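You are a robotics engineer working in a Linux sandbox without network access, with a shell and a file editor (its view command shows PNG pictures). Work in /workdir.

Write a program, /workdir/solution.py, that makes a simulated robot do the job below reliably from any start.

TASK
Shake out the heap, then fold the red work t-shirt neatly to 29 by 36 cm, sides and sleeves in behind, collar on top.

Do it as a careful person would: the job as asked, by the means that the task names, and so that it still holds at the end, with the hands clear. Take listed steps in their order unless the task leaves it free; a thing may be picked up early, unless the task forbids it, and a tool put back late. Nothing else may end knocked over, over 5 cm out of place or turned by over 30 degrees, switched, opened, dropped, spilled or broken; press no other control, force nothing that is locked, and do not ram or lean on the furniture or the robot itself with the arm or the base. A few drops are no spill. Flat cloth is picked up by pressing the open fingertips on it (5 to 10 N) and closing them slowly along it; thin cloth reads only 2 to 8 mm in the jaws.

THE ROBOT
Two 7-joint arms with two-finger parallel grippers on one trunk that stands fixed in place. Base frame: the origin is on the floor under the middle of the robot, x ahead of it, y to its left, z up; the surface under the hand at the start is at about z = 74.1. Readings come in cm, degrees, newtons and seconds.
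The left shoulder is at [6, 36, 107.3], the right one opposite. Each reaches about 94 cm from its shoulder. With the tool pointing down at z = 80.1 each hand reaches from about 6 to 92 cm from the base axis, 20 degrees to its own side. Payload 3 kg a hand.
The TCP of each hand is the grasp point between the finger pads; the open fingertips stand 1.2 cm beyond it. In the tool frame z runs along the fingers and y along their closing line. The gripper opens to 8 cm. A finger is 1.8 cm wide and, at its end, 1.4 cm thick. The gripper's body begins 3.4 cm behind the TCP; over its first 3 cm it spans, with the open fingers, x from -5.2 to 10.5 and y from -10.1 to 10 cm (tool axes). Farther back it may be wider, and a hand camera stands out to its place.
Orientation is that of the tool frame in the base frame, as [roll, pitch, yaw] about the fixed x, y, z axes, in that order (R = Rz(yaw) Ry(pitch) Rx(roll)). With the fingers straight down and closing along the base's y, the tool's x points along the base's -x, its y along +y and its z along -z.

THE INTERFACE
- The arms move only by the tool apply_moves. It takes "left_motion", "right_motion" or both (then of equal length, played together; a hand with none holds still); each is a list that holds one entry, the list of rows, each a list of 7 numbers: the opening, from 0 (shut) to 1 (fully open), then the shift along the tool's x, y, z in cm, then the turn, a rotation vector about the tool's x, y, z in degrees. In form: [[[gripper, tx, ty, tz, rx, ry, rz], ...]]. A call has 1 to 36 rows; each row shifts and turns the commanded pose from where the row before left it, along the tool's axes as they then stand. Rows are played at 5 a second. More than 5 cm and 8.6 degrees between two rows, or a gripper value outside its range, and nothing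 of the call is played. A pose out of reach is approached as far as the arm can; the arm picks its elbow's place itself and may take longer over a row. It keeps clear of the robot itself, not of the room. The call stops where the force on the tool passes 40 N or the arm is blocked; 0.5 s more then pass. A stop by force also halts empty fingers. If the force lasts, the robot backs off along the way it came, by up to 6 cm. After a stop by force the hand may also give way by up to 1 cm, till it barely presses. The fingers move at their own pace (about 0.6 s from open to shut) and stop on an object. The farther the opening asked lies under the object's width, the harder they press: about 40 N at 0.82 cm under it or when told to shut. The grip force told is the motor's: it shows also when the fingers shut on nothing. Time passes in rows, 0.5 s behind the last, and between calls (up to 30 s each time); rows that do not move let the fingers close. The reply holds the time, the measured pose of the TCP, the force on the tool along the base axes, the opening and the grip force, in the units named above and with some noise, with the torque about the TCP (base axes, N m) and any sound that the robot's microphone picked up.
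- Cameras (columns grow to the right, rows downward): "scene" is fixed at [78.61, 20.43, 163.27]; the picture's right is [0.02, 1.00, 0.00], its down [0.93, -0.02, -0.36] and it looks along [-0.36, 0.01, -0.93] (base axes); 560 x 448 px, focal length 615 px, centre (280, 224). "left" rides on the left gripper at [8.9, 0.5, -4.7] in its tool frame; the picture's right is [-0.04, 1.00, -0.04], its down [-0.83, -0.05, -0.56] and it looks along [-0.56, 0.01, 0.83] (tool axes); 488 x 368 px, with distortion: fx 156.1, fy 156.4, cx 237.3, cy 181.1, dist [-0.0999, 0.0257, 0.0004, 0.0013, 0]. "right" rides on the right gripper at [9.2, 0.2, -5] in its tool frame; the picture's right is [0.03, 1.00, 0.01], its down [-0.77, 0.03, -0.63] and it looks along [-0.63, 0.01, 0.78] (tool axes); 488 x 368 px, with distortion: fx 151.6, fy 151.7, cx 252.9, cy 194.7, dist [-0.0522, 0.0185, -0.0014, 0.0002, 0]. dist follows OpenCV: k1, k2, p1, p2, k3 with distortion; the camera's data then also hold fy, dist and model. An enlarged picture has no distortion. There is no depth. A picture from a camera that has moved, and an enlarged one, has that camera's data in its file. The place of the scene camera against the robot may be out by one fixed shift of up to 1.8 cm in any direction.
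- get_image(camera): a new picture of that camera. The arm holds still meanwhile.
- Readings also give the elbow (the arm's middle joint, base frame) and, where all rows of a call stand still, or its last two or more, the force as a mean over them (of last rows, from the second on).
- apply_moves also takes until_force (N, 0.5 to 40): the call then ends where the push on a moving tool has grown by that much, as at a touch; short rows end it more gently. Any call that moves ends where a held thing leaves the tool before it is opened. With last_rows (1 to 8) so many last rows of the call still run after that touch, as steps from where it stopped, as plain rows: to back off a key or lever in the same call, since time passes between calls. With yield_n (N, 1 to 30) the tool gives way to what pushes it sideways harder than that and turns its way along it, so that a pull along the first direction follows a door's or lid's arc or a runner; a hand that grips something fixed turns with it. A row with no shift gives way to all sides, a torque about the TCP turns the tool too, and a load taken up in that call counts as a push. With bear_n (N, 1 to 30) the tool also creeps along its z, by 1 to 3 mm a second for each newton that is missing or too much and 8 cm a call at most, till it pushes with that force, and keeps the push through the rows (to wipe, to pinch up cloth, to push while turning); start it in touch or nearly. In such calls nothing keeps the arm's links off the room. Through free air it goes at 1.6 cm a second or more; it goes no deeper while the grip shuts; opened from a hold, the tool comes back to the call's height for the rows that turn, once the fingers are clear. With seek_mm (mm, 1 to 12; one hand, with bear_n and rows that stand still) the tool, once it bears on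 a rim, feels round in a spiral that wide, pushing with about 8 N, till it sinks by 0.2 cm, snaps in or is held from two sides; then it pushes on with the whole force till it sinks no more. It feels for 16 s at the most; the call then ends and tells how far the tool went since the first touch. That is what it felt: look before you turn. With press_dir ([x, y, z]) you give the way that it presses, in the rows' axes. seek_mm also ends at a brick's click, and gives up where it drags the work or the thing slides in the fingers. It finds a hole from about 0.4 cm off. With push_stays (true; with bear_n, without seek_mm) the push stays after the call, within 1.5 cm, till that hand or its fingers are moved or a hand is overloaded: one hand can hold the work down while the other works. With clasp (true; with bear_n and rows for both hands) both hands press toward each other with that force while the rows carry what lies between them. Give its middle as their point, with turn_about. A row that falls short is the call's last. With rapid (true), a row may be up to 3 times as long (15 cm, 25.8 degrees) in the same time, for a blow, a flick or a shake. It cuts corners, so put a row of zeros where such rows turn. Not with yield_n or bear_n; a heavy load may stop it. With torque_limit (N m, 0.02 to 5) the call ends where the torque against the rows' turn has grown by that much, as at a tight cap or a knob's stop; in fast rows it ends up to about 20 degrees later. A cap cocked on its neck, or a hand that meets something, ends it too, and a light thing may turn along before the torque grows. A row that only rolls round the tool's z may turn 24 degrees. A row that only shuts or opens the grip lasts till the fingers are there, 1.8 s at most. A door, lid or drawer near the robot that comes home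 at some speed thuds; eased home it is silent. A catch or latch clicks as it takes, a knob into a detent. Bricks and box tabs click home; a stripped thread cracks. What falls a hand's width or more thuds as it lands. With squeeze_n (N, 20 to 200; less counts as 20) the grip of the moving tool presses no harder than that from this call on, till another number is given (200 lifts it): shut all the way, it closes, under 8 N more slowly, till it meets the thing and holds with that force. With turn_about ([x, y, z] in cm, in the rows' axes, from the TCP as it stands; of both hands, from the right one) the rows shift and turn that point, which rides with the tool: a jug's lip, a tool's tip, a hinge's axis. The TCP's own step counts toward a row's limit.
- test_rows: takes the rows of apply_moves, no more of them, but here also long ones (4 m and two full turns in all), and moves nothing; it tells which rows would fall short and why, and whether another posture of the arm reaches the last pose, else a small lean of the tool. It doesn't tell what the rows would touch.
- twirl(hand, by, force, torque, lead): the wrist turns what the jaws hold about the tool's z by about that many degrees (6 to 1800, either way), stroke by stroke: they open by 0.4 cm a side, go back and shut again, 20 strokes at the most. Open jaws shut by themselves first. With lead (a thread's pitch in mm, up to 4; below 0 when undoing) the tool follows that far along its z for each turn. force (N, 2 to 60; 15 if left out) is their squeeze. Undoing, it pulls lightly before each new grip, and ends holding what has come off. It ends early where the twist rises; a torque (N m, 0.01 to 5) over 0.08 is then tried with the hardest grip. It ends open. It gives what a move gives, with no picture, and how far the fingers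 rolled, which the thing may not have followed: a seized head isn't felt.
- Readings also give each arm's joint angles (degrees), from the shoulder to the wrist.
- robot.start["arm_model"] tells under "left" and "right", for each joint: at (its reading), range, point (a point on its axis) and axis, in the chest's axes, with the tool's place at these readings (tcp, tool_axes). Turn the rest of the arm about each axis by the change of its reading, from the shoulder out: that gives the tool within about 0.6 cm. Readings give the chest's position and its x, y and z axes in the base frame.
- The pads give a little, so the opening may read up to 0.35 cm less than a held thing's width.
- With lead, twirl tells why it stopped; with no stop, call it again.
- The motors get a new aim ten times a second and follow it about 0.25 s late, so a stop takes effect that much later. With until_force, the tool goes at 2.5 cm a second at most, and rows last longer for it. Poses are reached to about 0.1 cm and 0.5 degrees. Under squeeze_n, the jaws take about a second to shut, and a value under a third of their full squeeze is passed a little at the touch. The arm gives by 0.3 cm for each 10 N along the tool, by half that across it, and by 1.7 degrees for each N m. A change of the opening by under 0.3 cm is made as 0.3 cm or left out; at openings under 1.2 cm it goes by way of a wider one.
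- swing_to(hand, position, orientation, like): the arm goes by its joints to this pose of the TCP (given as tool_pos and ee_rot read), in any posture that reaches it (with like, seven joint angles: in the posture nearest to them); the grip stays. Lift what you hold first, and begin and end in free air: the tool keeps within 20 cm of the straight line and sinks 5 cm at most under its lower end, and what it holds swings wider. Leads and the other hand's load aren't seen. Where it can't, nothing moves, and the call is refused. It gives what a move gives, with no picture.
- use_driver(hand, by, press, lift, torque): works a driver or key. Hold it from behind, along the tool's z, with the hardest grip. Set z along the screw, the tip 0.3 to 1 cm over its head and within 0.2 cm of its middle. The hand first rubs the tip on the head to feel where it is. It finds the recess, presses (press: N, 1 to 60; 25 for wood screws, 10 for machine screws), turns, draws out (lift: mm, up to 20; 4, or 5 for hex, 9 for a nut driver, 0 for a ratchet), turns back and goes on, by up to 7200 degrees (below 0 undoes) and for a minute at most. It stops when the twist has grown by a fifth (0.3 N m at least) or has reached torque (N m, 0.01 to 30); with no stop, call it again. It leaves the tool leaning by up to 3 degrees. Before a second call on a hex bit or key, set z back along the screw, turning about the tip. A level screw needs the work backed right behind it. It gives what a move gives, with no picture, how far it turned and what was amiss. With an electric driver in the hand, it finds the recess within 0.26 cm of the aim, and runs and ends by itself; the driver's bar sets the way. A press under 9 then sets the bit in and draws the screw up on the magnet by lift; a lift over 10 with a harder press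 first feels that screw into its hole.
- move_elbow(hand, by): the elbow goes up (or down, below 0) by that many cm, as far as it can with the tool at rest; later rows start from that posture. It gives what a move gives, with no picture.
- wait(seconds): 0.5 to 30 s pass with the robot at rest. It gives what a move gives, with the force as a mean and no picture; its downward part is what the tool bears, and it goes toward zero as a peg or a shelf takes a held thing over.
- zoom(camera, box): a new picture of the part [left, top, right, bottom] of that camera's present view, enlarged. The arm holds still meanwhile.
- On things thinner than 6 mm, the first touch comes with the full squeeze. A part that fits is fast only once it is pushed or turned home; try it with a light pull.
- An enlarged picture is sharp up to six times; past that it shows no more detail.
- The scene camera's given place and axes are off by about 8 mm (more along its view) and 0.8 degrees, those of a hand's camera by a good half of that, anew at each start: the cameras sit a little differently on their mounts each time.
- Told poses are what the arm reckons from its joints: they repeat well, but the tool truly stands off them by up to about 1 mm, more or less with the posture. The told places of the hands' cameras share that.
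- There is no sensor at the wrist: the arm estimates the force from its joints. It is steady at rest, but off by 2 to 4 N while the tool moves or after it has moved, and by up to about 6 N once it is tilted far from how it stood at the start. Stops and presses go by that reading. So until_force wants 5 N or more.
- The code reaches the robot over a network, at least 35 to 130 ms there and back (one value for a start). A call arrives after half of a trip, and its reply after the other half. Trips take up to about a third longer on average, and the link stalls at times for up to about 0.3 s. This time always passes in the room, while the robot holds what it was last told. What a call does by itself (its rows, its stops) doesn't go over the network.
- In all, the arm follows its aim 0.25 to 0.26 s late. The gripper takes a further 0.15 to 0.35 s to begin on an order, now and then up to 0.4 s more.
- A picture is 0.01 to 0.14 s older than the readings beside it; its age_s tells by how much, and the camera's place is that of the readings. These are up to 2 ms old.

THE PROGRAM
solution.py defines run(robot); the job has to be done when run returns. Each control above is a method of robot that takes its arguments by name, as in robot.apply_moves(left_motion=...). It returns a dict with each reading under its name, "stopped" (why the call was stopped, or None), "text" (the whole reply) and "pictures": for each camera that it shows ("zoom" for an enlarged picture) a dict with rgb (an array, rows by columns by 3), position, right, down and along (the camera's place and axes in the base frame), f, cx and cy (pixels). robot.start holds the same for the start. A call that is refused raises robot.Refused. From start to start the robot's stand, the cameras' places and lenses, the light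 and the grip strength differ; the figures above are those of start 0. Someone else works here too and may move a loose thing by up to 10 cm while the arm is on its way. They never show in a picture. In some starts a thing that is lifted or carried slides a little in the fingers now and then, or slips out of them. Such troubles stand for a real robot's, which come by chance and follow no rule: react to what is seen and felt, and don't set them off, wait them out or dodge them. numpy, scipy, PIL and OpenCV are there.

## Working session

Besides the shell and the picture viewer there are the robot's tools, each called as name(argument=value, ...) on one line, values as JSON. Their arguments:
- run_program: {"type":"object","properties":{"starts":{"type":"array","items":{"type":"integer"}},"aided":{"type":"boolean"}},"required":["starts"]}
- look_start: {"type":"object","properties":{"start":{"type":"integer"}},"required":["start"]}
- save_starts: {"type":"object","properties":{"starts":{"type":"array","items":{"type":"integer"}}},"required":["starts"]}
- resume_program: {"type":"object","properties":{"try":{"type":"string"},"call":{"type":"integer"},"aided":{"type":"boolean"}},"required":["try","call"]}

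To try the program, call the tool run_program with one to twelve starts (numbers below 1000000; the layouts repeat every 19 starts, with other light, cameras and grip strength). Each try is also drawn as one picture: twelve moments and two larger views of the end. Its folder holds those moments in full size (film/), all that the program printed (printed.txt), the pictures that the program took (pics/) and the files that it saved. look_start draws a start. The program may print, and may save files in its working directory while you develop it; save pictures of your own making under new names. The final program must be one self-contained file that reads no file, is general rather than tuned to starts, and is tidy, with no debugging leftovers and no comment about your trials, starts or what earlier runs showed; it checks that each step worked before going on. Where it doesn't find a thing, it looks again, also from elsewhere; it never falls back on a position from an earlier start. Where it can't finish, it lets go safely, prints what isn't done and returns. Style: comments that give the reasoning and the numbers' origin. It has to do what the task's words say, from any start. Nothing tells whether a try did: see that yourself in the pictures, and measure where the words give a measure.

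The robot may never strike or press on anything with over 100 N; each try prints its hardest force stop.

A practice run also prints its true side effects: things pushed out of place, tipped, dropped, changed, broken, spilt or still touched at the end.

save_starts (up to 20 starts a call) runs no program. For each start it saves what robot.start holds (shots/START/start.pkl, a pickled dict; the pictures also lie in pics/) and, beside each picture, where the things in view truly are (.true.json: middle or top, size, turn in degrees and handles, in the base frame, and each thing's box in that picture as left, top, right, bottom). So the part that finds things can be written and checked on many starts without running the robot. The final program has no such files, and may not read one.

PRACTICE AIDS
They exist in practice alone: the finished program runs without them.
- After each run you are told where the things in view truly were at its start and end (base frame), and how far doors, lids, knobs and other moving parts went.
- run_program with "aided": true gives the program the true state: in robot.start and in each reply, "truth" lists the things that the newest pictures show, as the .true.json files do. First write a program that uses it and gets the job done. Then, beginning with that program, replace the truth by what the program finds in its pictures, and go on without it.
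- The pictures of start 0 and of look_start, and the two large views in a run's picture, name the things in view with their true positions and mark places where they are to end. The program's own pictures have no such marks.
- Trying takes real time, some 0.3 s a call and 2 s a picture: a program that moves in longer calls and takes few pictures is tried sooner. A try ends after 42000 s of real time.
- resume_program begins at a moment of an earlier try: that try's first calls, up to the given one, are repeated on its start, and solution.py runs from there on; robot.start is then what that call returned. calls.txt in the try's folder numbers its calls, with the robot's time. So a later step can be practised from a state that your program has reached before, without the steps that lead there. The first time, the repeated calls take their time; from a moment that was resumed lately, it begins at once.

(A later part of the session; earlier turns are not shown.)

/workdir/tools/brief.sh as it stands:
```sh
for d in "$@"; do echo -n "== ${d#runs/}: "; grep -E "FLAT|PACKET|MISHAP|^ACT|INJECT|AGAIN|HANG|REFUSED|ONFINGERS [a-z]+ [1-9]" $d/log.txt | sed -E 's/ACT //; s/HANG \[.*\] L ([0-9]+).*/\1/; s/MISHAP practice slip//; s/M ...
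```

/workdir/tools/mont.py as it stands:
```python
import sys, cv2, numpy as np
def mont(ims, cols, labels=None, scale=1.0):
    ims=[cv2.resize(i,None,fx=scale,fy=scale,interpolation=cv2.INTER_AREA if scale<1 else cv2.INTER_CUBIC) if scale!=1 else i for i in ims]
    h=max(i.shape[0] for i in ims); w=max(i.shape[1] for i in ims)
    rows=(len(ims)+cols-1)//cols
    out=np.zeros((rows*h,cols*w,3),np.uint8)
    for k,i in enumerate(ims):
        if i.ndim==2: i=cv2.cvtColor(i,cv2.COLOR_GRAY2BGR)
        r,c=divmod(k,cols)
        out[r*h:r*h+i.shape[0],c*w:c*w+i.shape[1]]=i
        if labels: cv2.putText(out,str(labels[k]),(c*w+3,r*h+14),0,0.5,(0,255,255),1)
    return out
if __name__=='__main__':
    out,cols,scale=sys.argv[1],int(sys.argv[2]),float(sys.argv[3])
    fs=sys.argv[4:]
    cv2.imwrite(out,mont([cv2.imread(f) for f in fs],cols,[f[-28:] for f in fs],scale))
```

View /workdir/view/a.png

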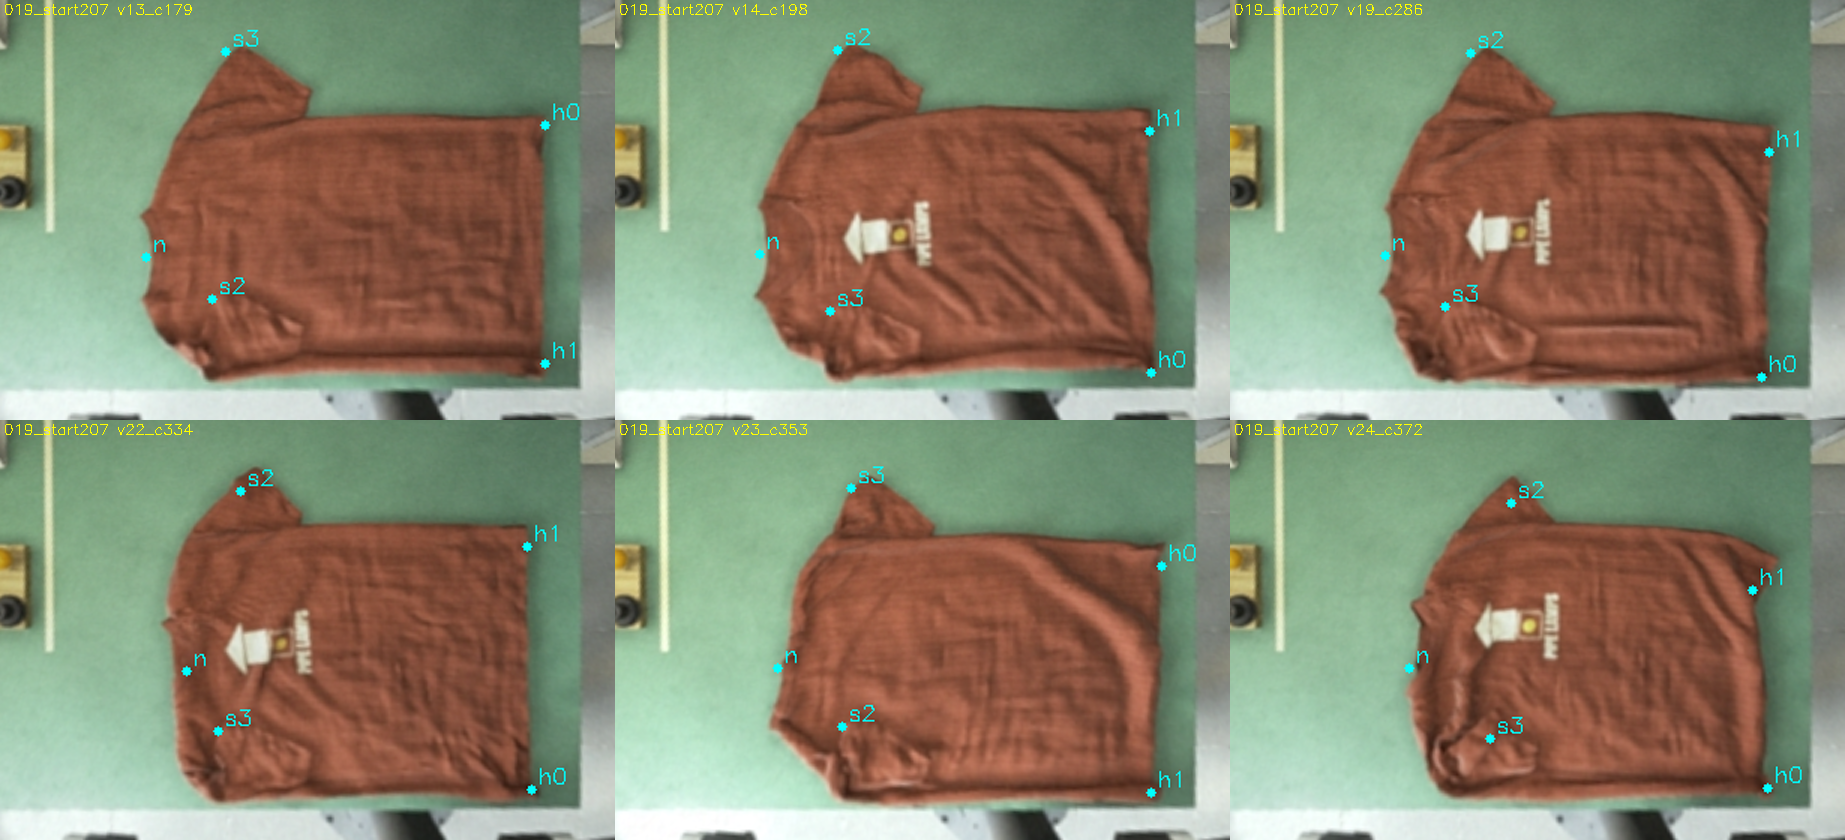

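```bash
cd /workdir && sh tools/brief.sh runs/013_start* runs/014_start* runs/018_start* | sed -E 's/ fill [0-9.]+//g; s/\[1[78][0-9.]+ /[/g'; cat tools/offline.py
```

```text
== 013_start*: 
== 014_start101: R59 St Sp Sp F[65.7 46.3 0.9] 0.886 half_fold P [34.8 50. 23.3 25.5] tuck 1 P [35. 38.9 13.6 25.2] tuck -1 P [34.5 28.4 15. 13.8] 
== 014_start104: R67 St Sp F[64.2 44.2 4.7] 0.848 Sp Sp F[67.8 47.2 1.4] 0.946 half_fold P [34.9 57.5 25.2 30.4] tuck 1 P [35.1 45.2 12.9 30.7] tuck -1 P [35.4 29.2 14.7 14.9] 
== 014_start105: R68 St R72 St Sp F[63.3 41.2 7.5] 0.775 Sp Sp F[65.8 43.4 2.5] 0.859 Sp Sp F[64.9 43.7 1.7] 0.846 half_fold P [33.3 53.3 27.4 23.9] R70 St 
== 014_start108: R41 R75 St Sp Sp F[60. 52.7 20.1] 0.787 Sp R67 St R75 St Sp Sp F[67.5 46.5 2.1] 0.909 half_fold P [34.2 53.3 26.7 25. ] tuck 1 P [34.8 38.1 13.8 24.6] tuck -1 P [34.8 27.8 14.5 13.5] 
== 014_start109: R43 R73 St R76 St R78 St R74 St Sp Sp F[67.8 44.7 1.9] 0.924 half_fold P [34.4 53.5 27.4 24. ] tuck 1 P [34.2 36.4 12.8 23.5] tuck -1 P [34.7 29.2 13.3 16.2] 
== 014_start110: R75 St R77 St R78 St Sp F[66.4 47.7 3.2] 0.94 half_fold P [36. 58.6 27.7 26.8] tuck 1 P [36.1 40.4 12.6 26.4] tuck -1 P [36. 30. 14. 16.3] 
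== 014_start111: RSLIPl14 R67 St MISHAP the shirt is not to be seen on the table MISHAP the shirt is not to be seen on the table MISHAP the shirt is not to be seen on the table MISHAP the shirt is not to be seen on the table MISHAP the shirt is not to be seen on the table MISHAP the shirt is not to be seen on the table MISHAP the shirt is not to be seen on the table MISHAP the shirt is not to be seen on the table 
== 014_start113: R74 St R76 St R79 St Sp F[65.1 48.1 3.2] 0.908 half_fold P [36.7 60. 28. 29.3] tuck 1 P [36.3 43.2 11.9 30.6] tuck -1 P [36.5 29.2 12.5 17.1] 
== 014_start115: R76 St MISHAP a place to pinch is out of reach R71 St Sp F[ 66. 45.5 0.7] 0.907 half_fold P [36. 59. 29.5 26.2] tuck 1 P [36.2 39.7 12.5 26. ] tuck -1 P [36.4 30.5 13.2 17.6] 
== 014_start116: R67 St Sp F[65.8 46.8 3.2] 0.899 half_fold P [35.4 58.2 29.2 25.6] tuck 1 P [35.1 39.6 11.8 26.2] tuck -1 P [35.1 30. 12.9 17.2] 
== 014_start117: R71 St R71 St R75 St Sp F[65. 47.8 3.7] 0.888 Sp Sp F[66.5 46.4 2.2] 0.89 half_fold P [33.9 52.9 24. 26. ] tuck 1 P [33. 40.7 15.7 24.5] RSLIPl11 R65 St 
== 014_start118: R71 St Sp F[67.1 46.5 0.2] 0.947 half_fold P [36.5 57.4 27.5 26.5] tuck 1 P [37.1 40.2 13.3 25.5] R74 St Sp Sp F[67.2 48.3 10.1] 0.943 Sp Sp F[68.3 47.9 2.4] 0.952 half_fold P [36.2 56.5 27.5 26.7] tuck 1 P [36.1 40.3 13.6 26. ] tuck -1 P [35.8 30.2 14.2 16.2] 
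== 018_start100: R72 St Sp F[65.8 44. 8. ] 0.857 Sp Sp F[68. 48.5 0.7] 0.972 half_fold P [36.2 56. 25.5 27.3] tuck 1 AGAIN 0.32 INJECT tuck right 12 of 26 RINJECT Rleft 5 of 19 R42 R72 St Sp Sp F[67.7 46.6 4.8] 0.934 half_fold P [36.5 53.8 26.2 25.3] tuck 1 AGAIN 0.4 P [36.2 39.3 14.2 25.1] tuck -1 AGAIN 0.32 P [36.7 30. 15.7 14.6] 
== 018_start102: R74 INJECT Rleft 6 of 19 MISHAP the shirt is not to be seen on the table MISHAP the shirt is not to be seen on the table MISHAP the shirt is not to be seen on the table MISHAP the shirt is not to be seen on the table MISHAP the shirt is not to be seen on the table MISHAP the shirt is not to be seen on the table MISHAP the shirt is not to be seen on the table 
== 018_start103: R67 St INJECT shake_out fling right 6 of 13 R66 St Sp F[66. 42.3 5.4] 0.85 Sp Sp F[67.8 47.8 2.4] 0.952 half_fold P [35.2 56.4 27. 25.6] tuck 1 P [35.5 41.8 14. 25.7] tuck -1 INJECT tuck left 10 of 26 R63 St Sp Sp F[66.9 47.1 2.7] 0.933 half_fold P [36.2 56.3 27. 27.3] tuck 1 P [36.8 43.1 14.8 27.2] tuck -1 P [36.3 29.2 16.3 13.5] 
== 018_start106: R66 St INJECT shake_out hang right 4 of 9 R72 St Sp Sp F[67. 46.7 0.6] 0.938 half_fold INJECT fold_in_half fling right 4 of 11 RMISHAP the left hand holds no cloth R68 St R76 St Sp Sp F[67.2 45.9 1.4] 0.908 half_fold P [34.5 55.7 27.2 26.5] tuck 1 P [34.4 42.7 14.4 27.1] tuck -1 P [35. 28.4 15.9 12.7] 
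== 018_start107: R70 St INJECT shake_out hang left 4 of 9 R56 R73 St R77 St Sp Sp F[67.4 45.8 1.1] 0.924 half_fold INJECT fold_in_half hang right 2 of 12 Sp Sp F[67.4 46.3 0.3] 0.93 half_fold SLIPr8 R78 St R74 St Sp Sp F[65.5 51.8 3.5] 0.876 Sp Sp F[64.9 49.2 7.1] 0.849 Sp Sp F[62.7 46.7 4.6] 0.832 Sp Sp F[61.2 46.6 3.5] 0.81 R74 St R72 St R74 St SLIPr5 
== 018_start112: R44 R77 St R79 St Sp INJECT Sp fling left 6 of 15 R70 St R76 St R77 St Sp R77 St R76 St R78 St R79 St Sp Sp F[66. 45.6 3.3] 0.875 Sp Sp F[ 64.8 44.8 0.9] 0.86 half_fold P [36. 48.1 19.8 27.7] tuck 1 INJECT tuck left 3 of 26 R53 R77 St 
== 018_start114: R65 St R77 St Sp INJECT Sp hang right 3 of 12 Sp Sp F[68.9 45.9 1.8] 0.932 half_fold INJECT fold_in_half hang left 4 of 12 R76 St R75 St Sp Sp F[69. 46.6 1.8] 0.943 half_fold P [37.1 59.2 26.4 29.8] tuck 1 P [36.8 44.7 13.5 30.5] tuck -1 P [36.8 29.6 14.4 15.3] 
== 018_start119: R73 St Sp INJECT Sp fling right 11 of 15 R74 St Sp Sp F[ 65.3 43.4 1. ] 0.832 Sp Sp F[64.9 43.5 1.1] 0.84 Sp Sp F[ 64.9 45.6 6.5] 0.835 half_fold P [34. 46. 18.3 27.7] R71 St R75 St R73 St R74 St Sp Sp MISHAP the right hand holds no cloth R67 St Sp F[62.3 45.4 7.5] 0.819 Sp Sp F[64.2 44.8 11.7] 0.802 Sp Sp 
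== 018_start14: R43 R74 St R75 St Sp F[66.1 47.6 3.4] 0.924 half_fold P [37. 57.7 27.6 26.4] tuck 1 P [36.3 41.7 13.6 26.6] tuck -1 P [36.4 28.9 14.2 15. ] 
== 018_start2: R70 INJECT Rleft 11 of 18 R75 St R76 St Sp INJECT Sp hang left 4 of 9 R72 St R70 St R70 St Sp F[ 55.7 63.9 18.6] 0.754 R67 St R73 St Sp F[ 57.3 64.3 17.6] 0.76 R74 St Sp R74 St Sp F[63.2 43.7 9.5] 0.814 Sp Sp F[ 66. 46.3 3. ] 0.889 half_fold SLIPl10 
== 018_start6: R60 St INJECT shake_out fling left 9 of 13 R74 St R78 St Sp F[65.2 48.3 4.5] 0.903 half_fold INJECT fold_in_half hang right 4 of 9 R71 St Sp Sp F[66.7 45.6 1.9] 0.902 half_fold P [36.7 50.1 23.5 25.5] tuck 1 AGAIN 0.39 P [36. 39.5 13.9 25.3] tuck -1 AGAIN 0.39 P [35.9 29.8 15.7 14.5] 
== 018_start9: R66 St Sp F[60.3 59.6 37.7] 0.744 Sp Sp F[66.3 49.4 17.9] 0.856 Sp MISHAP the right hand holds no cloth R45 R56 St R72 St Sp Sp F[ 67.7 42.8 3.1] 0.872 Sp Sp F[67.9 43.6 1.4] 0.901 half_fold P [35.2 53.1 27.9 23. ] tuck 1 P [35.8 37.9 14.2 23. ] tuck -1 P [34.6 27.8 15.7 12.3] 
import sys, glob, pickle, os
sys.path.insert(0,'/workdir/tools')
from geo import loadpic
from mont import mont
def load_src(*names):
    g={'log':print,'mark':lambda *a,**k:None}
    exec(compile("".join(open('/workdir/'+n).read() for n in names),'src','exec'),g); return g
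import numpy as np, cv2
def load_view(g, f):
    d=pickle.load(open(f,'rb')); sh=d['shape']; grid=g['Grid'](d['low'], d['low']+(np.array(sh)-0.5)/g['PX'])
    un=lambda b: np.unpackbits(b)[:sh[0]*sh[1]].reshape(sh)>0
    rgb=cv2.imdecode(d['rgb'],1); pale=g['morph'](un(d['cloth']),cv2.MORPH_ERODE,0.8); tint=g['chroma'](rgb)-d['grey']['left']
    if pale.any(): pale&=(tint[...,0]<0.6*np.median(tint[pale][:,0]))&(rgb[...,1]>1.3*np.median(rgb[pale][:,1]))
    v=g['View'](grid,rgb,un(d['cloth']),pale); v.d=d; v.truth=d['truth']; v.file=f
    return v
def canvas(v,boost=False):
    im=v.rgb[...,::-1].copy()
    if boost:
        r=v.rgb[...,0].astype('f4'); m=np.median(r[v.cloth])
        im[v.cloth]=np.clip(128+(r[v.cloth]/m-1)*350,0,255)[:,None]
    return np.ascontiguousarray(im[::-1,::-1])
def px(v,pts): 
    pts=np.asarray(pts,float).reshape(-1,np.shape(pts)[-1])
    return np.round(np.c_[v.grid.shape[1]-1-(pts[:,1]-v.grid.low[1])*4, v.grid.shape[0]-1-(pts[:,0]-v.grid.low[0])*4]).astype(np.int32)
def draw_truth(v,im):
    if v.truth:
        for p,l in zip(px(v,v.truth['c']+[v.truth['neck']]),['h0','h1','s2','s3','n']):
            cv2.circle(im,tuple(p),3,(255,255,0),-1); cv2.putText(im,l,(p[0]+4,p[1]-4),0,.5,(255,255,0),1)grep: runs/013_start*/log.txt: No such file or directory
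```

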